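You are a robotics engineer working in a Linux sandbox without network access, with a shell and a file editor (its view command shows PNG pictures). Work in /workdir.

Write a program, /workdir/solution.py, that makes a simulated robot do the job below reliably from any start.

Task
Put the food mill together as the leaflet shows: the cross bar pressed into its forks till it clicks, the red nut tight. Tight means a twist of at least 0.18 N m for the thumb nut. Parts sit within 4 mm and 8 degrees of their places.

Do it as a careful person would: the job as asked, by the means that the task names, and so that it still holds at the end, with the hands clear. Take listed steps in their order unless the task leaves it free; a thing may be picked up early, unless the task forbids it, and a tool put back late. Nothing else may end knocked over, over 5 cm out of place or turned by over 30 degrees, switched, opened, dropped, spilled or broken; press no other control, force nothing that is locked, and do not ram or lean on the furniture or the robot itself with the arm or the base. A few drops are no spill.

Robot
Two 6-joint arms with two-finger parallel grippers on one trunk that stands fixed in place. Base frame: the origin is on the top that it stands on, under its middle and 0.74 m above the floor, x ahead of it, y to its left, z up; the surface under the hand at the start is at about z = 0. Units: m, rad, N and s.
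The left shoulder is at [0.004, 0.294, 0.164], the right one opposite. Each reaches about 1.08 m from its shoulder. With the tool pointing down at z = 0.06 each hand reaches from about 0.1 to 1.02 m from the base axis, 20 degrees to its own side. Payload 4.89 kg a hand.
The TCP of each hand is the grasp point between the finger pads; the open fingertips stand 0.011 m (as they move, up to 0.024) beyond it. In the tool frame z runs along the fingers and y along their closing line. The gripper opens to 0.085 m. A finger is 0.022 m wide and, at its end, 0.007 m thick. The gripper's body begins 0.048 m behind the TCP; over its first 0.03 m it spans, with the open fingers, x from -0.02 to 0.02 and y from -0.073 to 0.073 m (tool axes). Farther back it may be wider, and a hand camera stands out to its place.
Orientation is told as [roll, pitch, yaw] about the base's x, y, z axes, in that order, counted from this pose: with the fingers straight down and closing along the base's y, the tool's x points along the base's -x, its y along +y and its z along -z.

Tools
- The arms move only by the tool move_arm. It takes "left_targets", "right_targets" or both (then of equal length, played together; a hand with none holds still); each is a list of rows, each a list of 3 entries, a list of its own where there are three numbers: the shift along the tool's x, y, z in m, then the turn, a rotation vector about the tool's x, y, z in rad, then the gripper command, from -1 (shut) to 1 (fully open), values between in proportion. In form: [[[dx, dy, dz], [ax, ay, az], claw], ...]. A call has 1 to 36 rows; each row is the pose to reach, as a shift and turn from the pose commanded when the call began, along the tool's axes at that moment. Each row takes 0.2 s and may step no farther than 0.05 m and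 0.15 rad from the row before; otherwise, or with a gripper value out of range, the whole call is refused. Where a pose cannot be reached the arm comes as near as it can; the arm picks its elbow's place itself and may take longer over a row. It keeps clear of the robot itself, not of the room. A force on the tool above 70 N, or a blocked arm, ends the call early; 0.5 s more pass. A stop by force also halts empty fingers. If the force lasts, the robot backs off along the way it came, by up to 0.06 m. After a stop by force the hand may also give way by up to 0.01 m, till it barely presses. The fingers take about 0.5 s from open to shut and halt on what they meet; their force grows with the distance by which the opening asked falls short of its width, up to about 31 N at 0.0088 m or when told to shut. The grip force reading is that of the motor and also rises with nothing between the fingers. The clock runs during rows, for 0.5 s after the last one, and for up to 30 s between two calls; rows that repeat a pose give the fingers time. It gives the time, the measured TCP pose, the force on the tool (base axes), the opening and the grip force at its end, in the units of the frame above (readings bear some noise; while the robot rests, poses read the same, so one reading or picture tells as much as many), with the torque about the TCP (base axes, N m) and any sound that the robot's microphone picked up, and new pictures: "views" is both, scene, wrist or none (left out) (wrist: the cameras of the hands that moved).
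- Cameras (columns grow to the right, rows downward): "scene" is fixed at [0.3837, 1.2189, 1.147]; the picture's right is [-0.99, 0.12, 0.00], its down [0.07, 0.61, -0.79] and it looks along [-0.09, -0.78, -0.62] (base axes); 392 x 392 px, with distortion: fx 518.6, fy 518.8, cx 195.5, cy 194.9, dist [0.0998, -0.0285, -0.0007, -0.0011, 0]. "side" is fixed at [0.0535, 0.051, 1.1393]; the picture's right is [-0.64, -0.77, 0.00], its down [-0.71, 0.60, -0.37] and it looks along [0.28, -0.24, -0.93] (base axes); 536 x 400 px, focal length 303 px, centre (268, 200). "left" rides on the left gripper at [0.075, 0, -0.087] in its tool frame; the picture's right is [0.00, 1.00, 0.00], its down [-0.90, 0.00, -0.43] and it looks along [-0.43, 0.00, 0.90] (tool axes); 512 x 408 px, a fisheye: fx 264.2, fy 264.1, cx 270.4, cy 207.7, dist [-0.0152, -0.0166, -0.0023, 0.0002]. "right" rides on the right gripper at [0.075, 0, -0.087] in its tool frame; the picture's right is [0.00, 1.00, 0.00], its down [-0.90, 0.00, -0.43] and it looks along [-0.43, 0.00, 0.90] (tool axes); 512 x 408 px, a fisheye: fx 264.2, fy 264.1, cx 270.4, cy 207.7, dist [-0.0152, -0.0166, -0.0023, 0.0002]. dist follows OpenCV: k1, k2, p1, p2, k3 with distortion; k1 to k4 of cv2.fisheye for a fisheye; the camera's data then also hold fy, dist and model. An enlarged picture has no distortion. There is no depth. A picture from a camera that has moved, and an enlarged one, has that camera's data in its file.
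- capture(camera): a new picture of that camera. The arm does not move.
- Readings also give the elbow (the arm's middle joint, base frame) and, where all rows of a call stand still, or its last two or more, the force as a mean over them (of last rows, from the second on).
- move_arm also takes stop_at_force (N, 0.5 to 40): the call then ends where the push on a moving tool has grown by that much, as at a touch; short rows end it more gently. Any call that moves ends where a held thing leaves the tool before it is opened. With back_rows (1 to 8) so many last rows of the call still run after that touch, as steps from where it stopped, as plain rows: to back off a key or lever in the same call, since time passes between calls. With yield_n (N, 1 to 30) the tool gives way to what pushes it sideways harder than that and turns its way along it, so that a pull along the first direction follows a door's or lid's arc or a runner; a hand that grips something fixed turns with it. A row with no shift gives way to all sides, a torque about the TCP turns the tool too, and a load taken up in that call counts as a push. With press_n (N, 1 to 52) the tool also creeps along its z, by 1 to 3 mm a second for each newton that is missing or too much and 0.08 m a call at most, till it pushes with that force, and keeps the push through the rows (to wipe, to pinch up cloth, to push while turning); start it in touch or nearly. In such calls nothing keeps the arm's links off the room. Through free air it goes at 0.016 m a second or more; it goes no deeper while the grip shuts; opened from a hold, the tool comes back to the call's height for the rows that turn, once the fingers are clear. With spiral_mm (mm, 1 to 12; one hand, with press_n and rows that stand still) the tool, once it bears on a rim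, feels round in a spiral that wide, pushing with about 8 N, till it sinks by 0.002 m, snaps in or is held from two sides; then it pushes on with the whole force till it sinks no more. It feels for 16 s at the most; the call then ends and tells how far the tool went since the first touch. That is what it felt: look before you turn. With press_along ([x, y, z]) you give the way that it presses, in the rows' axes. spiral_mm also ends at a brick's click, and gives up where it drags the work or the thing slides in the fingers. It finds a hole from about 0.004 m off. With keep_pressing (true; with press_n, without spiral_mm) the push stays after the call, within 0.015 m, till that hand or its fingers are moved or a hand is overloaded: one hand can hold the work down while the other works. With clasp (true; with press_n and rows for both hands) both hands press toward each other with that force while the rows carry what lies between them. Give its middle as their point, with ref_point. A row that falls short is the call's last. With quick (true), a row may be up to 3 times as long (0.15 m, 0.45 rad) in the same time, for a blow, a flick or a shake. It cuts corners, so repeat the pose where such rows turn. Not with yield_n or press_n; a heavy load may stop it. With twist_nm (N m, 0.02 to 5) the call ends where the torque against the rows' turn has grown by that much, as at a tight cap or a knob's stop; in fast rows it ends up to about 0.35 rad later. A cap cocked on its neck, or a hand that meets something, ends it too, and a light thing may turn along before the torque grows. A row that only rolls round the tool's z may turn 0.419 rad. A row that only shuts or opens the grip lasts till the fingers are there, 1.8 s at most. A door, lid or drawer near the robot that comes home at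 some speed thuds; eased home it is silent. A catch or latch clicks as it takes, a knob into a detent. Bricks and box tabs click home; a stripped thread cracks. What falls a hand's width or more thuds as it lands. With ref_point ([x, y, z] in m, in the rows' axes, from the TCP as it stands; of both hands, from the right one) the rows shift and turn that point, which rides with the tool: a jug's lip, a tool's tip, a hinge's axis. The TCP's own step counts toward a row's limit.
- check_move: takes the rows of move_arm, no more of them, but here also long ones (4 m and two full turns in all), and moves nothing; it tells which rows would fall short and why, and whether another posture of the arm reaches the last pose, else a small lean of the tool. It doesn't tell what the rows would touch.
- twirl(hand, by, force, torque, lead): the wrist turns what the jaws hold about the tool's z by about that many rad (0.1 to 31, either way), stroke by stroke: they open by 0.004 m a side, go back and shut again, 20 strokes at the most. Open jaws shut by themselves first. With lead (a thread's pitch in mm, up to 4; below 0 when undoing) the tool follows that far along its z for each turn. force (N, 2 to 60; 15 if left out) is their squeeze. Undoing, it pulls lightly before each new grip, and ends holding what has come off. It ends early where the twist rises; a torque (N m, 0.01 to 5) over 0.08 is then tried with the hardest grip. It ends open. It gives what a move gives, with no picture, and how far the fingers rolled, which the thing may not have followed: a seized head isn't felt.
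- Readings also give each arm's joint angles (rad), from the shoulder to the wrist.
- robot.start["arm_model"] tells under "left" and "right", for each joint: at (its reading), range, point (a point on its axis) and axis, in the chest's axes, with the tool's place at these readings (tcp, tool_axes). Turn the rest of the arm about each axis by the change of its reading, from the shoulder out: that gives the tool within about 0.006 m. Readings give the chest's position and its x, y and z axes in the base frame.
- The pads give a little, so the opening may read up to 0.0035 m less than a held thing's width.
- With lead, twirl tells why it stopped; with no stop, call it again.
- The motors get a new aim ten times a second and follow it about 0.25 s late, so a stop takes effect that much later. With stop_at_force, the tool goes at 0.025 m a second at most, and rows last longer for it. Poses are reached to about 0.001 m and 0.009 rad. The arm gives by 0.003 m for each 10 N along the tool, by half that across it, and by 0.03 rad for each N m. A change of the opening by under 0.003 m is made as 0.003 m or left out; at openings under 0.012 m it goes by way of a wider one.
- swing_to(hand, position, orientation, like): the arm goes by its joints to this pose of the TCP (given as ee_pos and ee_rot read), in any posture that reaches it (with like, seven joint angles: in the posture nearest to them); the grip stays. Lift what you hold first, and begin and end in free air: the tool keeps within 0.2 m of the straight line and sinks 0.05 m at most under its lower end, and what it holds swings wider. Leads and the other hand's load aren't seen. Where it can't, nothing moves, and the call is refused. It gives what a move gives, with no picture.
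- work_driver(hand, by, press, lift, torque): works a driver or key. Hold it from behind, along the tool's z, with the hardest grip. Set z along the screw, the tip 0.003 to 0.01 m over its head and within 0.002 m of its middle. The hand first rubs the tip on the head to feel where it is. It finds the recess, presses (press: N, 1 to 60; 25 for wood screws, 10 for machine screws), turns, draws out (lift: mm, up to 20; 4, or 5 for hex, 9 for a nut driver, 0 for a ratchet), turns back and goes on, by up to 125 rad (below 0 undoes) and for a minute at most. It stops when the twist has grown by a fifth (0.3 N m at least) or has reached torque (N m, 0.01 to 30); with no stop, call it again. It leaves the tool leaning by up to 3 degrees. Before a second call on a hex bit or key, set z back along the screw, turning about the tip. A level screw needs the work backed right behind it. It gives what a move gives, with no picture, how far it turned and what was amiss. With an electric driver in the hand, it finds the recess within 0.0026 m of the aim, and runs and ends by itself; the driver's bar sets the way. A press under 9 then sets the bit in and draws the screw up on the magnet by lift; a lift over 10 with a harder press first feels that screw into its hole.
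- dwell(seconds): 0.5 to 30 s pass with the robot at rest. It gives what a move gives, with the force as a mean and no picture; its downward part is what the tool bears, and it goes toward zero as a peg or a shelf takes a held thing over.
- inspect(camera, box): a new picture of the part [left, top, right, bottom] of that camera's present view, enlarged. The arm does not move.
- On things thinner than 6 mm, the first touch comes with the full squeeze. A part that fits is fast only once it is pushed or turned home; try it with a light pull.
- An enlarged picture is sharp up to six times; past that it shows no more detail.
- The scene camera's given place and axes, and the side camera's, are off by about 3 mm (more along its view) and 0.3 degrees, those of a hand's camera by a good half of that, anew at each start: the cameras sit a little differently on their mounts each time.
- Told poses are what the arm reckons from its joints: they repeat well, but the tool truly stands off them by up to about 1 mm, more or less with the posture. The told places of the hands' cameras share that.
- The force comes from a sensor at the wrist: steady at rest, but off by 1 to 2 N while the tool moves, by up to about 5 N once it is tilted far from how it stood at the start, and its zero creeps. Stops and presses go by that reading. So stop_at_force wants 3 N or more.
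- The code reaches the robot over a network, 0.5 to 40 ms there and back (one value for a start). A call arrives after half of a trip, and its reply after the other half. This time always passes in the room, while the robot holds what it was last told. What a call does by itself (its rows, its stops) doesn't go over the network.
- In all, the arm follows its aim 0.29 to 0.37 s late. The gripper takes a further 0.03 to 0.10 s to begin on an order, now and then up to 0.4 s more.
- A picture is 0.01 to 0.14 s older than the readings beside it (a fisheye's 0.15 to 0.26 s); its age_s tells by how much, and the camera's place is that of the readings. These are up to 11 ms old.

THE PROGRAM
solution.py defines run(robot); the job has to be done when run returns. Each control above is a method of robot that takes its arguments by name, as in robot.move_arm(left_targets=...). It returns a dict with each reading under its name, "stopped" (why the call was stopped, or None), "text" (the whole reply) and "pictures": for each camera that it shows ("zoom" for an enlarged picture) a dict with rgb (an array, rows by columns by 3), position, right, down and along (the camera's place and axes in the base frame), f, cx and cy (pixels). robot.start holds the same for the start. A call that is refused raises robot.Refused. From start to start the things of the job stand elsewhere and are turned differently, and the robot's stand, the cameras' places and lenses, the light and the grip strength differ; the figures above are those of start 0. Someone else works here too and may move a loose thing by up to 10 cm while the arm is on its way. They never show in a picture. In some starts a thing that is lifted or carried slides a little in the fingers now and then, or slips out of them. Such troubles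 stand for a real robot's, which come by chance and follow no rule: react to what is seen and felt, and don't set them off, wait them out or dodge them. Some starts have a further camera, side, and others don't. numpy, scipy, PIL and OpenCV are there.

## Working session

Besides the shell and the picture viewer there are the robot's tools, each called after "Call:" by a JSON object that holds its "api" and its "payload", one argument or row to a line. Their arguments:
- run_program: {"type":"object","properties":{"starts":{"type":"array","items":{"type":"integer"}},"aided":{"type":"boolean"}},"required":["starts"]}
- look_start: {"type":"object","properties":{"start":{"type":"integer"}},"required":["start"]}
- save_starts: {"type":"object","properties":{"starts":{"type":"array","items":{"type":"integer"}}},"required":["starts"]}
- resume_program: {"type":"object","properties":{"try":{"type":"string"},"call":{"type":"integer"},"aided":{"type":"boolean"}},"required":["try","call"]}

Start 0 reads:
time: 0.0
left_ee_pos: [0.5587, 0.0505, 0.312]
left_ee_rot: [0.0, 0.0, 0.0]
left_ft_force: [0.0, 0.0, 0.0]
left_ft_torque: [0.0, 0.0, 0.0]
left_opening: 0.0853
left_gripper_force: 0.1
left_joint angles: [0.421, 0.272, 0.0, 1.347, 1.62, 1.571, 0.421]
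left_elbow: [0.1621, 0.3671, 0.573]
right_ee_pos: [0.3271, -0.7201, 0.4011]
right_ee_rot: [0.0, 0.0, 0.0]
right_ft_force: [0.0, 0.0, 0.0]
right_ft_torque: [0.0, 0.0, 0.0]
right_opening: 0.0853
right_gripper_force: 0.1
right_joint angles: [-1.183, -0.255, 0.0, 1.651, 1.396, 1.571, -1.183]
right_elbow: [0.0259, -0.3178, 0.5751]
chest position: [-0.0001, 0.0, 0.164]
chest axes: [[1.0, 0.0, 0.0], [0.0, 1.0, 0.0], [0.0, 0.0, 1.0]]
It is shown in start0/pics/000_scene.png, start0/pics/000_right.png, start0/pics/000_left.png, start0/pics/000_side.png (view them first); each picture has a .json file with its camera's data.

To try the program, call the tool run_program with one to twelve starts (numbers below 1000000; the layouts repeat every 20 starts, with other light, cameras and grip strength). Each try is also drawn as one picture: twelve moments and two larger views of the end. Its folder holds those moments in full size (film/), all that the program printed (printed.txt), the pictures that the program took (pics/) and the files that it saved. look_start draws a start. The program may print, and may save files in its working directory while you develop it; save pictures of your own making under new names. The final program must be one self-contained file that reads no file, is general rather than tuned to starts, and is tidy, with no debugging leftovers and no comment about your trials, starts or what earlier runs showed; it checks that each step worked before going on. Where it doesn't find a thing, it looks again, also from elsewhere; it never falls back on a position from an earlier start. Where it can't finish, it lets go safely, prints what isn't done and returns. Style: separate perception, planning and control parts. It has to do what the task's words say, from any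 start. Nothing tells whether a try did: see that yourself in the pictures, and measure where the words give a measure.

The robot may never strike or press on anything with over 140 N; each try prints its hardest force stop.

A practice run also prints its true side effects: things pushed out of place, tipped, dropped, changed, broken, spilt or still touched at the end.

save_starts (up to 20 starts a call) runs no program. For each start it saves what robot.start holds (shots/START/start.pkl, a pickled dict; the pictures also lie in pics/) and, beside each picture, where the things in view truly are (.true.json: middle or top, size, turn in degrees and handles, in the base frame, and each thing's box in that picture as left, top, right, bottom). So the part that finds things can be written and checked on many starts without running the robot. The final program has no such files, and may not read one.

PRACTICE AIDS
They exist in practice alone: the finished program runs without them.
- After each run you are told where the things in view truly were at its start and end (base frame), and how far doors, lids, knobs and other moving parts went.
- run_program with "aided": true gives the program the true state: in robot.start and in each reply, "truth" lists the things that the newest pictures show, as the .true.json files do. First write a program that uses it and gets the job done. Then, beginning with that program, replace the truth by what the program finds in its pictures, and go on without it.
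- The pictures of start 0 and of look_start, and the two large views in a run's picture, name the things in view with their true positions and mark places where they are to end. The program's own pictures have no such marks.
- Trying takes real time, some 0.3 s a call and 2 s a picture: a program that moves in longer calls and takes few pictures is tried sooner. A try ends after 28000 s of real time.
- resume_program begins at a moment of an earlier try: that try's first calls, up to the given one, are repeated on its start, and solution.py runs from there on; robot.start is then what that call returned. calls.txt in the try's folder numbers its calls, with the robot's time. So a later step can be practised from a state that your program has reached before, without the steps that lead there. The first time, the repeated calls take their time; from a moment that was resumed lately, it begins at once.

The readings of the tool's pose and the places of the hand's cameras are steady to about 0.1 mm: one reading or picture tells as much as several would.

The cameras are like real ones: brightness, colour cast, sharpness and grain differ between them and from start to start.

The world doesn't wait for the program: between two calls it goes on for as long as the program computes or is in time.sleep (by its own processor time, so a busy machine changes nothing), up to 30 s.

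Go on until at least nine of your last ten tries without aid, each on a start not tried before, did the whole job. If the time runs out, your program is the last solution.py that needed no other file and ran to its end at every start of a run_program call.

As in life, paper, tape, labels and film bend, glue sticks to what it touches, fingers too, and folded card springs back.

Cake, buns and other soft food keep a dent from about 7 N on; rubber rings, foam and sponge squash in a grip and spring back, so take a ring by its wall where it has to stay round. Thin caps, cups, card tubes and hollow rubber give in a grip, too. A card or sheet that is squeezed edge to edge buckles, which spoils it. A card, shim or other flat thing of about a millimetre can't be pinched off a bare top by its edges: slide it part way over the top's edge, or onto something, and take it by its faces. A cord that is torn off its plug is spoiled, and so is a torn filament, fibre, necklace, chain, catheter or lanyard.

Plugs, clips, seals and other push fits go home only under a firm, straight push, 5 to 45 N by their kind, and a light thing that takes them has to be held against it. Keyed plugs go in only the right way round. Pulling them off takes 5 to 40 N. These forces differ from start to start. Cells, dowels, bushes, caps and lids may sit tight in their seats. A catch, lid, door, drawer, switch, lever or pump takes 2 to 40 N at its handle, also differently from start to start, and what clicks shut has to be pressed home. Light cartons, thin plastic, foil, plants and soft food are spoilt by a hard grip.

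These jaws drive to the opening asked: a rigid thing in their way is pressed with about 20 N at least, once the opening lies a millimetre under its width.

```bash
cd /workdir; ls -laR . | head -50; cat start0/pics/*.json; nproc; free -g; python3 -c "import cv2, numpy, scipy; print(cv2.__version__, numpy.__version__, scipy.__version__)"
```

```text
.:
total 16
drwxr-xr-x  4 agent agent 4096 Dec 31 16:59 .
drwxr-xr-x 22 root  root  4096 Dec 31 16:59 ..
drwxr-xr-x  2 agent agent 4096 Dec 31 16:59 pics
drwxr-xr-x  3 agent agent 4096 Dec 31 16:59 start0

./pics:
total 8
drwxr-xr-x 2 agent agent 4096 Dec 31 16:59 .
drwxr-xr-x 4 agent agent 4096 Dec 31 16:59 ..

./start0:
total 12
drwxr-xr-x 3 agent agent 4096 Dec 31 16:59 .
drwxr-xr-x 4 agent agent 4096 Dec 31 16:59 ..
drwxr-xr-x 2 agent agent 4096 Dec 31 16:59 pics

./start0/pics:
total 1176
drwxr-xr-x 2 agent agent   4096 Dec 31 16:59 .
drwxr-xr-x 3 agent agent   4096 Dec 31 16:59 ..
-rw-r--r-- 1 agent agent    273 Jan  1  1970 000_left.json
-rw-r--r-- 1 agent agent 313156 Jan  1  1970 000_left.png
-rw-r--r-- 1 agent agent    275 Jan  1  1970 000_right.json
-rw-r--r-- 1 agent agent 297513 Jan  1  1970 000_right.png
-rw-r--r-- 1 agent agent    275 Jan  1  1970 000_scene.json
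-rw-r--r-- 1 agent agent 223898 Jan  1  1970 000_scene.png
-rw-r--r-- 1 agent agent    198 Jan  1  1970 000_side.json
-rw-r--r-- 1 agent agent 339864 Jan  1  1970 000_side.png
{"position": [0.4838, 0.0506, 0.3988], "right": [-0.0008, 1.0, -0.0007], "down": [0.9023, 0.001, 0.4311], "along": [0.4311, -0.0003, -0.9023], "f": 264.2, "cx": 270.4, "cy": 207.7, "fy": 264.1, "dist": [-0.0152, -0.0166, -0.0023, 0.0002], "model": "fisheye", "age_s": 0.21}{"position": [0.2517, -0.7205, 0.4905], "right": [-0.0007, 1.0, -0.0008], "down": [0.9022, 0.001, 0.4312], "along": [0.4312, -0.0003, -0.9022], "f": 264.2, "cx": 270.4, "cy": 207.7, "fy": 264.1, "dist": [-0.0152, -0.0166, -0.0023, 0.0002], "model": "fisheye", "age_s": 0.187}{"position": [0.3837, 1.2189, 1.147], "right": [-0.993, 0.1178, 0.0], "down": [0.0728, 0.614, -0.7859], "along": [-0.0926, -0.7805, -0.6183], "f": 518.6, "cx": 195.5, "cy": 194.9, "fy": 518.8, "dist": [0.0998, -0.0285, -0.0007, -0.0011, 0], "model": "radial", "age_s": 0.112}{"position": [0.0535, 0.051, 1.1393], "right": [-0.6424, -0.7663, 0.0], "down": [-0.7126, 0.5974, -0.3677], "along": [0.2818, -0.2362, -0.9299], "f": 302.6, "cx": 268.0, "cy": 200.0, "age_s": 0.057}2
               total        used        free      shared  buff/cache   available
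Mem:               3           0           3           0           0           3
Swap:              0           0           0
4.12.0 2.3.5 1.16.1
```

View /workdir/start0/pics/000_scene.png

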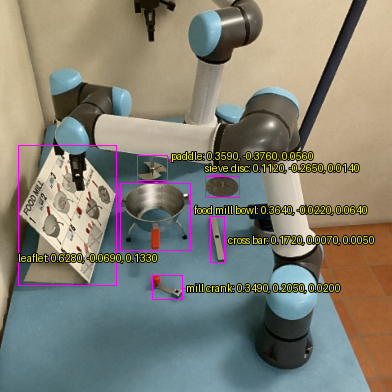

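View /workdir/start0/pics/000_right.png

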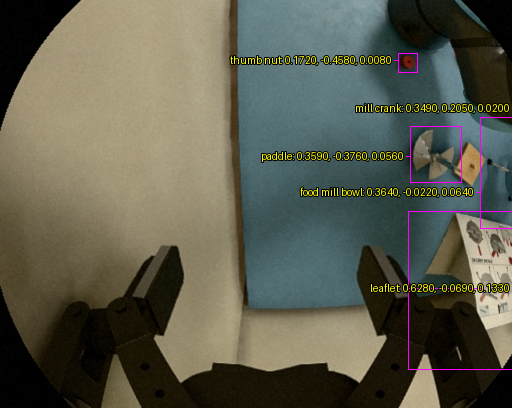

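View /workdir/start0/pics/000_left.png

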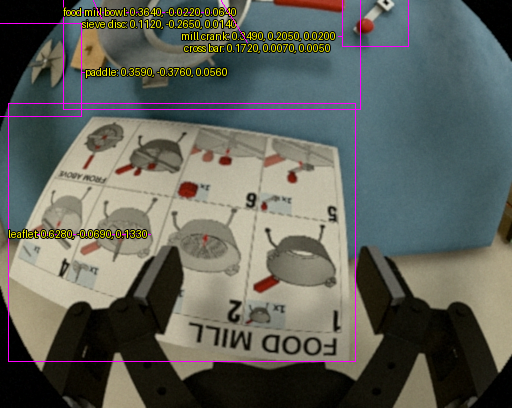

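View /workdir/start0/pics/000_side.png

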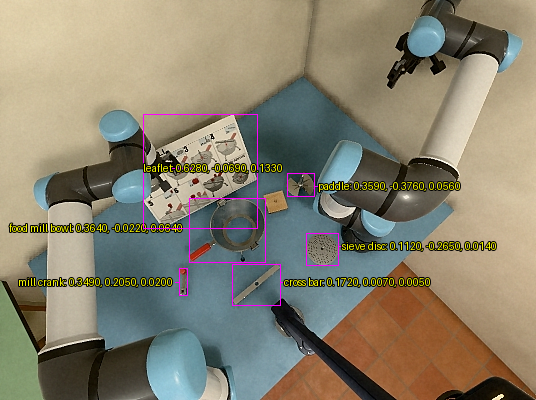

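Call:
{"api": "save_starts", "payload": {
  "starts": [0,1,2,3,4,5,6,7,8,9,10,11,12,13,14,15,16,17,18,19]
}}

```text
shots/0: start.pkl, pics/000_scene.true.json, pics/000_right.true.json, pics/000_left.true.json, pics/000_side.true.json
shots/1: start.pkl, pics/000_scene.true.json, pics/000_right.true.json, pics/000_left.true.json, pics/000_side.true.json
shots/2: start.pkl, pics/000_scene.true.json, pics/000_right.true.json, pics/000_left.true.json, pics/000_side.true.json
shots/3: start.pkl, pics/000_scene.true.json, pics/000_right.true.json, pics/000_left.true.json, pics/000_side.true.json
shots/4: start.pkl, pics/000_scene.true.json, pics/000_right.true.json, pics/000_left.true.json, pics/000_side.true.json
shots/5: start.pkl, pics/000_scene.true.json, pics/000_right.true.json, pics/000_left.true.json, pics/000_side.true.json
shots/6: start.pkl, pics/000_scene.true.json, pics/000_right.true.json, pics/000_left.true.json, pics/000_side.true.json
shots/7: start.pkl, pics/000_scene.true.json, pics/000_right.true.json, pics/000_left.true.json, pics/000_side.true.json
shots/8: start.pkl, pics/000_scene.true.json, pics/000_right.true.json, pics/000_left.true.json, pics/000_side.true.json
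shots/9: start.pkl, pics/000_scene.true.json, pics/000_right.true.json, pics/000_left.true.json, pics/000_side.true.json
shots/10: start.pkl, pics/000_scene.true.json, pics/000_right.true.json, pics/000_left.true.json, pics/000_side.true.json
shots/11: start.pkl, pics/000_scene.true.json, pics/000_right.true.json, pics/000_left.true.json, pics/000_side.true.json
shots/12: start.pkl, pics/000_scene.true.json, pics/000_right.true.json, pics/000_left.true.json, pics/000_side.true.json
shots/13: start.pkl, pics/000_scene.true.json, pics/000_right.true.json, pics/000_left.true.json, pics/000_side.true.json
shots/14: start.pkl, pics/000_scene.true.json, pics/000_right.true.json, pics/000_left.true.json, pics/000_side.true.json
shots/15: start.pkl, pics/000_scene.true.json, pics/000_right.true.json, pics/000_left.true.json, pics/000_side.true.json
shots/16: start.pkl, pics/000_scene.true.json, pics/000_right.true.json, pics/000_left.true.json, pics/000_side.true.json
shots/17: start.pkl, pics/000_scene.true.json, pics/000_right.true.json, pics/000_left.true.json, pics/000_side.true.json
shots/18: start.pkl, pics/000_scene.true.json, pics/000_right.true.json, pics/000_left.true.json, pics/000_side.true.json
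shots/19: start.pkl, pics/000_scene.true.json, pics/000_right.true.json, pics/000_left.true.json, pics/000_side.true.json
```

```bash
cd /workdir; ls -R shots/0; cat shots/0/pics/000_side.true.json; python3 -c "
import pickle
s=pickle.load(open('shots/0/start.pkl','rb'))
for k,v in s.items():
    if k=='pictures':
        for c,p in v.items(): print(c,{kk:(vv if kk!='rgb' else vv.shape) for kk,vv in p.items()})
    else: print(k,':',v)
"
```

```text
shots/0:
pics
start.pkl

shots/0/pics:
000_left.json
000_left.png
000_left.true.json
000_right.json
000_right.png
000_right.true.json
000_scene.json
000_scene.png
000_scene.true.json
000_side.json
000_side.png
000_side.true.json
{"time_s": 0.0, "things": [{"name": "food mill bowl", "centre": [0.364, -0.022, 0.064], "size": [0.218, 0.312, 0.128], "yaw": -3.0, "tilt": 0, "foot_top_z": [0.0, 0.128], "box": [189, 198, 265, 262]}, {"name": "sieve disc", "centre": [0.112, -0.265, 0.014], "size": [0.122, 0.122, 0.027], "yaw": -116.0, "tilt": 0, "foot_top_z": [0.0, 0.027], "box": [306, 233, 338, 265]}, {"name": "paddle", "centre": [0.359, -0.376, 0.056], "size": [0.112, 0.11, 0.112], "yaw": 4.0, "tilt": 0, "foot_top_z": [0.0, 0.112], "box": [287, 173, 314, 196]}, {"name": "mill crank", "centre": [0.349, 0.205, 0.02], "size": [0.024, 0.092, 0.04], "yaw": -127.0, "tilt": 0, "foot_top_z": [0.0, 0.04], "box": [179, 268, 187, 295]}, {"name": "cross bar", "centre": [0.172, 0.007, 0.005], "size": [0.207, 0.02, 0.01], "yaw": 89.0, "tilt": 0, "foot_top_z": [0.0, 0.01], "box": [232, 264, 280, 305]}, {"name": "thumb nut", "centre": [0.172, -0.458, 0.008], "size": [0.027, 0.027, 0.016], "yaw": -19.0, "tilt": 0, "foot_top_z": [0.0, 0.016]}, {"name": "leaflet", "centre": [0.628, -0.069, 0.133], "size": [0.42, 0.193, 0.265], "yaw": -100.0, "tilt":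 0, "foot_top_z": [0.0, 0.265], "box": [143, 114, 257, 228]}]}stopped : None
text : time: 0.0
left_ee_pos: [0.5587, 0.0505, 0.312]
left_ee_rot: [0.0, 0.0, 0.0]
left_ft_force: [0.0, 0.0, 0.0]
left_ft_torque: [0.0, 0.0, 0.0]
left_opening: 0.0853
left_gripper_force: 0.1
left_joint angles: [0.421, 0.272, 0.0, 1.347, 1.62, 1.571, 0.421]
left_elbow: [0.1621, 0.3671, 0.573]
right_ee_pos: [0.3271, -0.7201, 0.4011]
right_ee_rot: [0.0, 0.0, 0.0]
right_ft_force: [0.0, 0.0, 0.0]
right_ft_torque: [0.0, 0.0, 0.0]
right_opening: 0.0853
right_gripper_force: 0.1
right_joint angles: [-1.183, -0.255, 0.0, 1.651, 1.396, 1.571, -1.183]
right_elbow: [0.0259, -0.3178, 0.5751]
chest position: [-0.0001, 0.0, 0.164]
chest axes: [[1.0, 0.0, 0.0], [0.0, 1.0, 0.0], [0.0, 0.0, 1.0]]
time : 0.0
left_ee_pos : [0.5587, 0.0505, 0.312]
left_ee_rot : [0.0, 0.0, 0.0]
left_ft_force : [0.0, 0.0, 0.0]
left_ft_torque : [0.0, 0.0, 0.0]
left_opening : 0.0853
left_gripper_force : 0.1
left_joint angles : [0.421, 0.272, 0.0, 1.347, 1.62, 1.571, 0.421]
left_elbow : [0.1621, 0.3671, 0.573]
right_ee_pos : [0.3271, -0.7201, 0.4011]
right_ee_rot : [0.0, 0.0, 0.0]
right_ft_force : [0.0, 0.0, 0.0]
right_ft_torque : [0.0, 0.0, 0.0]
right_opening : 0.0853
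right_gripper_force : 0.1
right_joint angles : [-1.183, -0.255, 0.0, 1.651, 1.396, 1.571, -1.183]
right_elbow : [0.0259, -0.3178, 0.5751]
chest position : [-0.0001, 0.0, 0.164]
chest axes : [[1.0, 0.0, 0.0], [0.0, 1.0, 0.0], [0.0, 0.0, 1.0]]
scene {'position': array([0.3837, 1.2189, 1.147 ]), 'right': array([-0.993 ,  0.1178,  0.    ]), 'down': array([ 0.0728,  0.614 , -0.7859]), 'along': array([-0.0926, -0.7805, -0.6183]), 'f': 518.6, 'cx': 195.5, 'cy': 194.9, 'fy': 518.8, 'dist': array([ 0.0998, -0.0285, -0.0007, -0.0011,  0.    ]), 'model': 'radial', 'age_s': 0.112, 'rgb': (392, 392, 3)}
right {'position': array([ 0.2517, -0.7205,  0.4905]), 'right': array([-7.e-04,  1.e+00, -8.e-04]), 'down': array([0.9022, 0.001 , 0.4312]), 'along': array([ 4.312e-01, -3.000e-04, -9.022e-01]), 'f': 264.2, 'cx': 270.4, 'cy': 207.7, 'fy': 264.1, 'dist': array([-0.0152, -0.0166, -0.0023,  0.0002]), 'model': 'fisheye', 'age_s': 0.187, 'rgb': (408, 512, 3)}
left {'position': array([0.4838, 0.0506, 0.3988]), 'right': array([-8.e-04,  1.e+00, -7.e-04]), 'down': array([0.9023, 0.001 , 0.4311]), 'along': array([ 4.311e-01, -3.000e-04, -9.023e-01]), 'f': 264.2, 'cx': 270.4, 'cy': 207.7, 'fy': 264.1, 'dist': array([-0.0152, -0.0166, -0.0023,  0.0002]), 'model': 'fisheye', 'age_s': 0.21, 'rgb': (408, 512, 3)}
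side {'position': array([0.0535, 0.051 , 1.1393]), 'right': array([-0.6424, -0.7663,  0.    ]), 'down': array([-0.7126,  0.5974, -0.3677]), 'along': array([ 0.2818, -0.2362, -0.9299]), 'f': 302.6, 'cx': 268.0, 'cy': 200.0, 'age_s': 0.057, 'rgb': (400, 536, 3)}
arm_model : {'left': {'at': [0.4201, 0.27314, 0.0, 1.3467, 1.61967, 1.5708, 0.42028], 'range': [[-2.96706, 2.96706], [-1.65806, 1.95477], [0.0, 0.0], [0.03491, 2.86234], [-1.15192, 4.76475], [-2.96706, 2.96706], [-3.05433, 3.05433]], 'point': [[0.06, 0.42, 0.0], [0.0037, 0.294, 0.0], [0.0037, 0.294, 0.0], [0.1618, 0.3669, 0.4093], [0.5193, 0.2072, 0.3901], [0.4675, 0.0913, 0.3901], [0.5588, 0.0505, 0.29]], 'axis': [[0.0, 0.0, -1.0], [0.4078, 0.9131, 0.0], [0.0, 0.0, 0.0], [0.4078, 0.9131, 0.0], [-0.4078, -0.9131, 0.0], [0.9131, -0.4078, -0.0003], [0.0002, -0.0001, 1.0]], 'slides': [False, False, False, False, False, False, False], 'tcp': [0.5588, 0.0505, 0.148], 'tool_axes': [[-1.0, -0.0002, 0.0002], [-0.0002, 1.0, 0.0001], [-0.0002, 0.0001, -1.0]]}, 'right': {'at': [-1.18403, -0.25552, 0.0, 1.65195, 1.39609, 1.5708, -1.18403], 'range': [[-2.96706, 2.96706], [-1.65806, 1.95477], [0.0, 0.0], [0.03491, 2.86234], [-1.15192, 4.76475], [-2.96706, 2.96706], [-3.05433, 3.05433]], 'point': [[0.06, -0.42, 0.0], [0.1878, -0.368, 0.0], [0.1878, -0.368, 0.0], [0.026, -0.3179, 0.4112], [0.1716, -0.6754, 0.4793], [0.2892, -0.6275, 0.4793], [0.3269, -0.7201, 0.3792]], 'axis': [[0.0, 0.0, 1.0], [0.9262, 0.3771, 0.0], [0.0, 0.0, 0.0], [0.9262, 0.3771, 0.0], [-0.9262, -0.3771, 0.0], [-0.3771, 0.9262, 0.0003], [-0.0001, 0.0003, -1.0]], 'slides': [False, False, False, False, False, False, False], 'tcp': [0.3269, -0.7201, 0.2372], 'tool_axes': [[-1.0, 0.0001, 0.0001], [0.0001, 1.0, 0.0003], [-0.0001, 0.0003, -1.0]]}}
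```

```bash
cd /workdir; python3 -c "
import json,pickle,glob
for i in range(20):
    s=pickle.load(open(f'shots/{i}/start.pkl','rb'))
    print('---',i,list(s['pictures']), s['left_ee_pos'],s['left_ee_rot'],s['right_ee_pos'],s['right_ee_rot'], s['chest position'], 'scene',s['pictures']['scene']['position'], s['pictures']['scene']['rgb'].shape,s['pictures']['left']['rgb'].shape, s['pictures']['left'].get('model'))
    t=json.load(open(f'shots/{i}/pics/000_scene.true.json'))
    for o in t['things']: print('   ',o['name'],o['centre'],o['size'],o['yaw'],o['tilt'],o['foot_top_z'], {k:v for k,v in o.items() if k not in ('name','centre','size','yaw','tilt','foot_top_z','box')})
"
python3 -c "
from PIL import Image
W=Image.new('RGB',(392*5,392*4))
for i in range(20):
    W.paste(Image.open(f'/workdir/shots/{i}/pics/000_scene.png').resize((392,392)),(392*(i%5),392*(i//5)))
W.save('/workdir/pics/scenes.png')
"
```

```text
--- 0 ['scene', 'right', 'left', 'side'] [0.5587, 0.0505, 0.312] [0.0, 0.0, 0.0] [0.3271, -0.7201, 0.4011] [0.0, 0.0, 0.0] [-0.0001, 0.0, 0.164] scene [0.3837 1.2189 1.147 ] (392, 392, 3) (408, 512, 3) fisheye
    food mill bowl [0.364, -0.022, 0.064] [0.218, 0.312, 0.128] -3.0 0 [0.0, 0.128] {}
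    sieve disc [0.112, -0.265, 0.014] [0.122, 0.122, 0.027] -116.0 0 [0.0, 0.027] {}
    paddle [0.359, -0.376, 0.056] [0.112, 0.11, 0.112] 4.0 0 [0.0, 0.112] {}
    mill crank [0.349, 0.205, 0.02] [0.024, 0.092, 0.04] -127.0 0 [0.0, 0.04] {}
    cross bar [0.172, 0.007, 0.005] [0.207, 0.02, 0.01] 89.0 0 [0.0, 0.01] {}
    thumb nut [0.172, -0.458, 0.008] [0.027, 0.027, 0.016] -19.0 0 [0.0, 0.016] {}
    leaflet [0.628, -0.069, 0.133] [0.42, 0.193, 0.265] -100.0 0 [0.0, 0.265] {}
--- 1 ['scene', 'right', 'left', 'side'] [0.4914, 0.2709, 0.3552] [0.0, 0.0, 0.0] [0.4649, -0.0951, 0.3925] [-0.002, 0.0, -0.002] [-0.0, 0.0001, 0.164] scene [0.0414 0.8546 0.6707] (392, 392, 3) (408, 512, 3) fisheye
    food mill bowl [0.397, 0.16, 0.064] [0.218, 0.312, 0.128] 3.0 0 [0.0, 0.128] {}
    sieve disc [0.258, -0.101, 0.014] [0.122, 0.122, 0.027] -100.0 0 [0.0, 0.027] {}
    paddle [0.331, -0.266, 0.056] [0.112, 0.11, 0.112] 23.0 0 [0.0, 0.112] {}
    mill crank [0.406, 0.417, 0.02] [0.024, 0.092, 0.04] -3.0 0 [0.0, 0.04] {}
    cross bar [0.202, 0.234, 0.005] [0.207, 0.02, 0.01] -73.0 0 [0.0, 0.01] {}
    thumb nut [0.203, 0.087, 0.008] [0.027, 0.027, 0.016] 47.0 0 [0.0, 0.016] {}
    leaflet [0.656, 0.236, 0.133] [0.42, 0.193, 0.265] -98.0 0 [0.0, 0.265] {}
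    paddle stand [0.485, -0.1, 0.016] [0.08, 0.08, 0.032] -90.0 0 [0.0, 0.032] {}
--- 2 ['scene', 'right', 'left', 'side'] [0.4744, 0.0032, 0.4053] [-0.002, -0.002, -0.002] [0.3403, -0.7501, 0.3747] [0.0, 0.0, -0.001] [-0.0001, -0.0001, 0.164] scene [0.0645 0.3405 1.0051] (392, 392, 3) (408, 512, 3) fisheye
    food mill bowl [0.302, -0.134, 0.064] [0.218, 0.312, 0.128] -92.0 0 [0.0, 0.128] {}
    sieve disc [0.199, -0.406, 0.014] [0.122, 0.122, 0.027] -103.0 0 [0.0, 0.027] {}
    paddle [0.466, -0.465, 0.056] [0.112, 0.11, 0.112] -1.0 0 [0.0, 0.112] {}
    mill crank [0.405, 0.082, 0.02] [0.024, 0.092, 0.04] -112.0 0 [0.0, 0.04] {}
    cross bar [0.263, 0.17, 0.005] [0.207, 0.02, 0.01] -82.0 0 [0.0, 0.01] {}
    thumb nut [0.509, -0.21, 0.008] [0.027, 0.027, 0.016] -68.0 0 [0.0, 0.016] {}
    leaflet [0.662, -0.09, 0.133] [0.42, 0.193, 0.265] -92.0 0 [0.0, 0.265] {}
--- 3 ['scene', 'right', 'left', 'side'] [0.4831, 0.285, 0.3409] [0.0, 0.0, 0.0] [0.4589, -0.1208, 0.4059] [-0.002, 0.002, 0.002] [0.0, 0.0001, 0.1641] scene [0.1412 0.543  0.9573] (392, 392, 3) (408, 512, 3) fisheye
    food mill bowl [0.336, 0.085, 0.064] [0.218, 0.312, 0.128] -12.0 0 [0.0, 0.128] {}
    sieve disc [0.08, -0.188, 0.014] [0.122, 0.122, 0.027] 29.0 0 [0.0, 0.027] {}
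    paddle [0.376, -0.294, 0.056] [0.112, 0.11, 0.112] 5.0 0 [0.0, 0.112] {}
    mill crank [0.148, 0.099, 0.02] [0.024, 0.092, 0.04] 9.0 0 [0.0, 0.04] {}
    cross bar [0.397, 0.316, 0.005] [0.207, 0.02, 0.01] 176.0 0 [0.0, 0.01] {}
    thumb nut [0.242, -0.449, 0.008] [0.027, 0.027, 0.016] -68.0 0 [0.0, 0.016] {}
    leaflet [0.604, 0.044, 0.133] [0.42, 0.193, 0.265] -86.0 0 [0.0, 0.265] {}
    paddle stand [0.319, -0.213, 0.016] [0.08, 0.08, 0.032] -98.0 0 [0.0, 0.032] {}
--- 4 ['scene', 'right', 'left', 'side'] [0.5109, 0.2316, 0.3483] [0.0, 0.0, -0.002] [0.5159, -0.2195, 0.3231] [0.002, -0.004, 0.002] [0.0001, 0.0, 0.164] scene [-0.0185  0.7157  0.697 ] (392, 392, 3) (408, 512, 3) fisheye
    food mill bowl [0.424, 0.041, 0.064] [0.218, 0.312, 0.128] -11.0 0 [0.0, 0.128] {}
    sieve disc [0.469, -0.352, 0.014] [0.122, 0.122, 0.027] -116.0 0 [0.0, 0.027] {}
    paddle [0.315, -0.33, 0.056] [0.112, 0.11, 0.112] 1.0 0 [0.0, 0.112] {}
    mill crank [0.257, 0.123, 0.02] [0.024, 0.092, 0.04] 174.0 0 [0.0, 0.04] {}
    cross bar [0.266, 0.355, 0.005] [0.207, 0.02, 0.01] 143.0 0 [0.0, 0.01] {}
    thumb nut [0.259, -0.04, 0.008] [0.027, 0.027, 0.016] -91.0 0 [0.0, 0.016] {}
    paddle stand [0.485, -0.2, 0.016] [0.08, 0.08, 0.032] -90.0 0 [0.0, 0.032] {}
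    leaflet [0.701, 0.075, 0.133] [0.42, 0.193, 0.265] -84.0 0 [0.0, 0.265] {}
--- 5 ['scene', 'right', 'left', 'side'] [0.4568, 0.1291, 0.4124] [0.0, 0.0, 0.0] [0.494, -0.3298, 0.3818] [0.0, 0.002, 0.0] [-0.0, -0.0, 0.164] scene [0.1215 1.1115 0.9205] (392, 392, 3) (408, 512, 3) fisheye
    food mill bowl [0.369, 0.075, 0.064] [0.218, 0.312, 0.128] -124.0 0 [0.0, 0.128] {}
    sieve disc [0.205, -0.225, 0.014] [0.122, 0.122, 0.027] 20.0 0 [0.0, 0.027] {}
    paddle [0.427, -0.338, 0.056] [0.112, 0.11, 0.112] 3.0 0 [0.0, 0.112] {}
    mill crank [0.428, 0.373, 0.02] [0.024, 0.092, 0.04] 156.0 0 [0.0, 0.04] {}
    cross bar [0.102, 0.053, 0.005] [0.207, 0.02, 0.01] -94.0 0 [0.0, 0.01] {}
    thumb nut [0.325, -0.2, 0.008] [0.027, 0.027, 0.016] -96.0 0 [0.0, 0.016] {}
    paddle stand [0.435, -0.2, 0.016] [0.08, 0.08, 0.032] -90.0 0 [0.0, 0.032] {}
    leaflet [0.674, 0.02, 0.133] [0.42, 0.193, 0.265] -90.0 0 [0.0, 0.265] {}
--- 6 ['scene', 'right', 'left', 'side'] [0.5103, 0.2332, 0.4138] [0.0, 0.0, 0.0] [0.5302, -0.1831, 0.3495] [0.0, 0.0, 0.0] [0.0, -0.0, 0.1641] scene [0.3943 0.6745 0.7509] (392, 392, 3) (408, 512, 3) fisheye
    food mill bowl [0.328, 0.164, 0.064] [0.218, 0.312, 0.128] 3.0 0 [0.0, 0.128] {}
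    sieve disc [0.13, -0.239, 0.014] [0.122, 0.122, 0.027] 120.0 0 [0.0, 0.027] {}
    paddle [0.358, -0.323, 0.056] [0.112, 0.11, 0.112] -29.0 0 [0.0, 0.112] {}
    mill crank [0.268, -0.085, 0.02] [0.024, 0.092, 0.04] -145.0 0 [0.0, 0.04] {}
    cross bar [0.103, 0.136, 0.005] [0.207, 0.02, 0.01] 104.0 0 [0.0, 0.01] {}
    thumb nut [0.081, -0.105, 0.008] [0.027, 0.027, 0.016] -95.0 0 [0.0, 0.016] {}
    leaflet [0.574, 0.02, 0.133] [0.42, 0.193, 0.265] -90.0 0 [0.0, 0.265] {}
    paddle stand [0.325, -0.227, 0.016] [0.08, 0.08, 0.032] -84.0 0 [0.0, 0.032] {}
--- 7 ['scene', 'right', 'left', 'side'] [0.5798, 0.3782, 0.3848] [0.0, 0.0, 0.0] [0.5587, -0.0525, 0.3569] [0.0, 0.0, -0.002] [0.0001, 0.0001, 0.1641] scene [-0.2158 -0.5216  0.8402] (392, 392, 3) (408, 512, 3) fisheye
    food mill bowl [0.25, 0.126, 0.064] [0.218, 0.312, 0.128] -92.0 0 [0.0, 0.128] {}
    sieve disc [0.313, -0.118, 0.014] [0.122, 0.122, 0.027] 101.0 0 [0.0, 0.027] {}
    paddle [0.471, -0.288, 0.056] [0.112, 0.11, 0.112] 55.0 0 [0.0, 0.112] {}
    mill crank [0.522, 0.31, 0.02] [0.024, 0.092, 0.04] 177.0 0 [0.0, 0.04] {}
    cross bar [0.3, 0.364, 0.005] [0.207, 0.02, 0.01] 178.0 0 [0.0, 0.01] {}
    thumb nut [0.214, -0.252, 0.008] [0.027, 0.027, 0.016] 23.0 0 [0.0, 0.016] {}
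    leaflet [0.67, 0.098, 0.133] [0.42, 0.193, 0.265] -87.0 0 [0.0, 0.265] {}
    paddle stand [0.485, -0.15, 0.016] [0.08, 0.08, 0.032] -90.0 0 [0.0, 0.032] {}
--- 8 ['scene', 'right', 'left', 'side'] [0.5252, 0.1974, 0.3929] [0.0, 0.0, 0.0] [0.6249, -0.3912, 0.3178] [-0.002, -0.002, 0.0] [0.0001, -0.0002, 0.1639] scene [0.208  0.7426 1.2297] (392, 392, 3) (408, 512, 3) fisheye
    food mill bowl [0.37, 0.036, 0.064] [0.218, 0.312, 0.128] 16.0 0 [0.0, 0.128] {}
    sieve disc [0.085, -0.152, 0.014] [0.122, 0.122, 0.027] 52.0 0 [0.0, 0.027] {}
    paddle [0.491, -0.333, 0.056] [0.112, 0.11, 0.112] -35.0 0 [0.0, 0.112] {}
    mill crank [0.368, 0.266, 0.02] [0.024, 0.092, 0.04] 90.0 0 [0.0, 0.04] {}
    cross bar [0.152, 0.114, 0.005] [0.207, 0.02, 0.01] 65.0 0 [0.0, 0.01] {}
    thumb nut [0.227, -0.359, 0.008] [0.027, 0.027, 0.016] -157.0 0 [0.0, 0.016] {}
    paddle stand [0.455, -0.258, 0.016] [0.08, 0.08, 0.032] -87.0 0 [0.0, 0.032] {}
    leaflet [0.653, 0.01, 0.133] [0.42, 0.193, 0.265] -92.0 0 [0.0, 0.265] {}
--- 9 ['scene', 'right', 'left', 'side'] [0.5606, -0.0245, 0.3383] [0.0, 0.0, 0.0] [0.2122, -0.7808, 0.312] [0.0, 0.0, 0.0] [0.0, 0.0, 0.164] scene [0.3939 0.5645 0.6941] (392, 392, 3) (408, 512, 3) fisheye
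    food mill bowl [0.433, -0.154, 0.064] [0.218, 0.312, 0.128] -4.0 0 [0.0, 0.128] {}
    sieve disc [0.19, -0.533, 0.014] [0.122, 0.122, 0.027] -18.0 0 [0.0, 0.027] {}
    paddle [0.455, -0.543, 0.056] [0.112, 0.11, 0.112] -82.0 0 [0.0, 0.112] {}
    mill crank [0.229, -0.17, 0.02] [0.024, 0.092, 0.04] -27.0 0 [0.0, 0.04] {}
    cross bar [0.16, 0.114, 0.005] [0.207, 0.02, 0.01] -59.0 0 [0.0, 0.01] {}
    thumb nut [0.441, -0.593, 0.008] [0.027, 0.027, 0.016] 149.0 0 [0.0, 0.016] {}
    leaflet [0.679, -0.258, 0.133] [0.42, 0.193, 0.265] -90.0 0 [0.0, 0.265] {}
--- 10 ['scene', 'right', 'left', 'side'] [0.4651, 0.0953, 0.4095] [0.0, 0.0, 0.0] [0.2797, -0.7617, 0.3682] [0.0, 0.0, 0.0] [0.0, 0.0001, 0.164] scene [-1.0000e-04  2.5820e-01  1.0134e+00] (392, 392, 3) (408, 512, 3) fisheye
    food mill bowl [0.403, -0.084, 0.064] [0.218, 0.312, 0.128] 138.0 0 [0.0, 0.128] {}
    sieve disc [0.27, -0.439, 0.014] [0.122, 0.122, 0.027] -115.0 0 [0.0, 0.027] {}
    paddle [0.455, -0.518, 0.056] [0.112, 0.11, 0.112] -107.0 0 [0.0, 0.112] {}
    mill crank [0.465, 0.174, 0.02] [0.024, 0.092, 0.04] -84.0 0 [0.0, 0.04] {}
    cross bar [0.261, 0.199, 0.005] [0.207, 0.02, 0.01] -4.0 0 [0.0, 0.01] {}
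    thumb nut [0.385, -0.335, 0.008] [0.027, 0.027, 0.016] -4.0 0 [0.0, 0.016] {}
--- 11 ['scene', 'right', 'left', 'side'] [0.4996, 0.2555, 0.3541] [0.0, 0.0, -0.002] [0.535, -0.169, 0.3714] [0.0, 0.002, 0.0] [-0.0002, -0.0001, 0.1642] scene [0.03   0.7717 0.6632] (392, 392, 3) (408, 512, 3) fisheye
    food mill bowl [0.418, 0.163, 0.064] [0.218, 0.312, 0.128] -12.0 0 [0.0, 0.128] {}
    sieve disc [0.251, -0.245, 0.014] [0.122, 0.122, 0.027] 8.0 0 [0.0, 0.027] {}
    paddle [0.458, -0.25, 0.056] [0.112, 0.11, 0.112] -15.0 0 [0.0, 0.112] {}
    mill crank [0.24, 0.381, 0.02] [0.024, 0.092, 0.04] 107.0 0 [0.0, 0.04] {}
    cross bar [0.167, 0.086, 0.005] [0.207, 0.02, 0.01] -134.0 0 [0.0, 0.01] {}
    thumb nut [0.365, -0.057, 0.008] [0.027, 0.027, 0.016] -83.0 0 [0.0, 0.016] {}
    leaflet [0.692, 0.133, 0.133] [0.42, 0.193, 0.265] -86.0 0 [0.0, 0.265] {}
    paddle stand [0.435, -0.152, 0.016] [0.08, 0.08, 0.032] -103.0 0 [0.0, 0.032] {}
--- 12 ['scene', 'right', 'left', 'side'] [0.5255, 0.4272, 0.3811] [0.0, 0.0, 0.0] [0.556, -0.0759, 0.3559] [0.0, 0.0, 0.0] [0.0001, 0.0001, 0.164] scene [0.1114 0.8223 0.7238] (392, 392, 3) (408, 512, 3) fisheye
    food mill bowl [0.425, 0.18, 0.064] [0.218, 0.312, 0.128] -168.0 0 [0.0, 0.128] {}
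    sieve disc [0.246, -0.094, 0.014] [0.122, 0.122, 0.027] -75.0 0 [0.0, 0.027] {}
    paddle [0.356, -0.27, 0.056] [0.112, 0.11, 0.112] 49.0 0 [0.0, 0.112] {}
    mill crank [0.233, 0.371, 0.02] [0.024, 0.092, 0.04] -33.0 0 [0.0, 0.04] {}
    cross bar [0.185, 0.147, 0.005] [0.207, 0.02, 0.01] -105.0 0 [0.0, 0.01] {}
    thumb nut [0.525, -0.26, 0.008] [0.027, 0.027, 0.016] 133.0 0 [0.0, 0.016] {}
    leaflet [0.688, 0.089, 0.133] [0.42, 0.193, 0.265] -87.0 0 [0.0, 0.265] {}
    paddle stand [0.485, -0.1, 0.016] [0.08, 0.08, 0.032] -90.0 0 [0.0, 0.032] {}
--- 13 ['scene', 'right', 'left', 'side'] [0.5417, 0.1443, 0.3678] [-0.002, 0.002, 0.0] [0.4761, -0.2956, 0.4092] [0.0, 0.002, 0.002] [-0.0, -0.0, 0.1639] scene [-0.1026  1.0626  0.8621] (392, 392, 3) (408, 512, 3) fisheye
    food mill bowl [0.428, 0.001, 0.064] [0.218, 0.312, 0.128] -12.0 0 [0.0, 0.128] {}
    sieve disc [0.285, -0.335, 0.014] [0.122, 0.122, 0.027] -65.0 0 [0.0, 0.027] {}
    paddle [0.496, -0.389, 0.056] [0.112, 0.11, 0.112] -42.0 0 [0.0, 0.112] {}
    mill crank [0.581, 0.278, 0.02] [0.024, 0.092, 0.04] -10.0 0 [0.0, 0.04] {}
    cross bar [0.166, 0.167, 0.005] [0.207, 0.02, 0.01] -148.0 0 [0.0, 0.01] {}
    thumb nut [0.237, -0.114, 0.008] [0.027, 0.027, 0.016] 89.0 0 [0.0, 0.016] {}
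    leaflet [0.695, -0.056, 0.133] [0.42, 0.193, 0.265] -91.0 0 [0.0, 0.265] {}
    paddle stand [0.485, -0.25, 0.016] [0.08, 0.08, 0.032] -90.0 0 [0.0, 0.032] {}
--- 14 ['scene', 'right', 'left', 'side'] [0.5061, 0.242, 0.389] [0.0, 0.0, -0.002] [0.5201, -0.2104, 0.4119] [0.0, 0.0, 0.0] [0.0001, -0.0001, 0.1639] scene [0.5464 1.3151 1.2111] (392, 392, 3) (408, 512, 3) fisheye
    food mill bowl [0.31, 0.013, 0.064] [0.218, 0.312, 0.128] -13.0 0 [0.0, 0.128] {}
    sieve disc [0.239, -0.311, 0.014] [0.122, 0.122, 0.027] -148.0 0 [0.0, 0.027] {}
    paddle [0.421, -0.24, 0.07] [0.112, 0.11, 0.112] 0.0 0 [0.014, 0.126] {}
    mill crank [0.457, 0.309, 0.02] [0.024, 0.092, 0.04] 102.0 0 [0.0, 0.04] {}
    cross bar [0.097, 0.267, 0.005] [0.207, 0.02, 0.01] 28.0 0 [0.0, 0.01] {}
    thumb nut [0.411, -0.443, 0.008] [0.027, 0.027, 0.016] -154.0 0 [0.0, 0.016] {}
    leaflet [0.599, -0.055, 0.133] [0.42, 0.193, 0.265] -90.0 0 [0.0, 0.265] {}
    paddle stand [0.397, -0.23, 0.016] [0.08, 0.08, 0.032] -68.0 0 [0.0, 0.032] {}
--- 15 ['scene', 'right', 'left', 'side'] [0.473, -0.0315, 0.4157] [0.0, 0.0, 0.0] [0.3395, -0.7718, 0.413] [0.0, 0.0, 0.0] [-0.0, -0.0, 0.1642] scene [0.5228 0.5002 0.8432] (392, 392, 3) (408, 512, 3) fisheye
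    food mill bowl [0.346, -0.118, 0.064] [0.218, 0.312, 0.128] -6.0 0 [0.0, 0.128] {}
    sieve disc [0.097, -0.281, 0.014] [0.122, 0.122, 0.027] 175.0 0 [0.0, 0.027] {}
    paddle [0.391, -0.471, 0.056] [0.112, 0.11, 0.112] -48.0 0 [0.0, 0.112] {}
    mill crank [0.125, 0.084, 0.02] [0.024, 0.092, 0.04] -171.0 0 [0.0, 0.04] {}
    cross bar [0.134, 0.223, 0.005] [0.207, 0.02, 0.01] -15.0 0 [0.0, 0.01] {}
    thumb nut [0.262, -0.385, 0.008] [0.027, 0.027, 0.016] 130.0 0 [0.0, 0.016] {}
    leaflet [0.602, -0.177, 0.133] [0.42, 0.193, 0.265] -93.0 0 [0.0, 0.265] {}
--- 16 ['scene', 'right', 'left', 'side'] [0.3884, -0.0212, 0.3698] [0.0, -0.002, -0.002] [0.5482, -0.5455, 0.3284] [0.0, 0.0, -0.002] [0.0001, -0.0, 0.1641] scene [0.1325 0.6308 0.7069] (392, 392, 3) (408, 512, 3) fisheye
    food mill bowl [0.376, -0.078, 0.064] [0.218, 0.312, 0.128] 2.0 0 [0.0, 0.128] {}
    sieve disc [0.215, -0.369, 0.014] [0.122, 0.122, 0.027] -169.0 0 [0.0, 0.027] {}
    paddle [0.467, -0.431, 0.056] [0.112, 0.11, 0.112] -83.0 0 [0.0, 0.112] {}
    mill crank [0.365, 0.157, 0.02] [0.024, 0.092, 0.04] 142.0 0 [0.0, 0.04] {}
    cross bar [0.107, -0.014, 0.005] [0.207, 0.02, 0.01] -110.0 0 [0.0, 0.01] {}
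    thumb nut [0.337, -0.44, 0.008] [0.027, 0.027, 0.016] -3.0 0 [0.0, 0.016] {}
    paddle stand [0.485, -0.3, 0.016] [0.08, 0.08, 0.032] -90.0 0 [0.0, 0.032] {}
--- 17 ['scene', 'right', 'left', 'side'] [0.5584, 0.0547, 0.3209] [0.0, 0.0, -0.002] [0.2625, -0.7673, 0.356] [-0.002, 0.0, 0.0] [0.0, 0.0001, 0.1642] scene [ 0.6759 -0.7515  1.0341] (392, 392, 3) (408, 512, 3) fisheye
    food mill bowl [0.432, -0.14, 0.064] [0.218, 0.312, 0.128] 1.0 0 [0.0, 0.128] {}
    sieve disc [0.196, -0.35, 0.014] [0.122, 0.122, 0.027] 103.0 0 [0.0, 0.027] {}
    paddle [0.555, -0.504, 0.056] [0.112, 0.11, 0.112] 111.0 0 [0.0, 0.112] {}
    mill crank [0.094, -0.162, 0.02] [0.024, 0.092, 0.04] 134.0 0 [0.0, 0.04] {}
    cross bar [0.317, 0.209, 0.005] [0.207, 0.02, 0.01] 117.0 0 [0.0, 0.01] {}
    thumb nut [0.439, -0.566, 0.008] [0.027, 0.027, 0.016] -154.0 0 [0.0, 0.016] {}
    leaflet [0.688, -0.075, 0.133] [0.42, 0.193, 0.265] -93.0 0 [0.0, 0.265] {}
--- 18 ['scene', 'right', 'left', 'side'] [0.5507, 0.3014, 0.3158] [0.0, -0.001, -0.002] [0.4622, -0.1081, 0.4162] [0.0, 0.0, 0.0] [-0.0, 0.0, 0.164] scene [0.2807 0.8    1.2292] (392, 392, 3) (408, 512, 3) fisheye
    food mill bowl [0.251, 0.094, 0.064] [0.218, 0.312, 0.128] 89.0 0 [0.0, 0.128] {}
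    sieve disc [0.091, -0.153, 0.014] [0.122, 0.122, 0.027] 125.0 0 [0.0, 0.027] {}
    paddle [0.457, -0.197, 0.056] [0.112, 0.11, 0.112] 176.0 0 [0.0, 0.112] {}
    mill crank [0.237, 0.348, 0.02] [0.024, 0.092, 0.04] -158.0 0 [0.0, 0.04] {}
    cross bar [0.278, 0.235, 0.005] [0.207, 0.02, 0.01] 0.0 0 [0.0, 0.01] {}
    thumb nut [0.235, -0.131, 0.008] [0.027, 0.027, 0.016] -31.0 0 [0.0, 0.016] {}
    leaflet [0.585, 0.161, 0.133] [0.42, 0.193, 0.265] -80.0 0 [0.0, 0.265] {}
    paddle stand [0.407, -0.134, 0.016] [0.08, 0.08, 0.032] -75.0 0 [0.0, 0.032] {}
--- 19 ['scene', 'right', 'left', 'side'] [0.5404, 0.1515, 0.3248] [0.0, 0.0, 0.0] [0.5514, -0.4026, 0.3761] [0.0, 0.0, 0.0] [0.0002, 0.0, 0.164] scene [0.2393 0.5378 0.8919] (392, 392, 3) (408, 512, 3) fisheye
    food mill bowl [0.399, -0.078, 0.064] [0.218, 0.312, 0.128] -4.0 0 [0.0, 0.128] {}
    sieve disc [0.327, -0.412, 0.014] [0.122, 0.122, 0.027] -151.0 0 [0.0, 0.027] {}
    paddle [0.562, -0.394, 0.058] [0.112, 0.11, 0.112] 102.0 12 [-0.011, 0.127] {}
    mill crank [0.193, -0.08, 0.02] [0.024, 0.092, 0.04] 80.0 0 [0.0, 0.04] {}
    cross bar [0.307, 0.217, 0.005] [0.207, 0.02, 0.01] 102.0 0 [0.0, 0.01] {}
    thumb nut [0.492, -0.52, 0.008] [0.027, 0.027, 0.016] 54.0 0 [0.0, 0.016] {}
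    leaflet [0.667, -0.1, 0.133] [0.42, 0.193, 0.265] -88.0 0 [0.0, 0.265] {}
    paddle stand [0.483, -0.342, 0.016] [0.08, 0.08, 0.032] -85.0 0 [0.0, 0.032] {}
```

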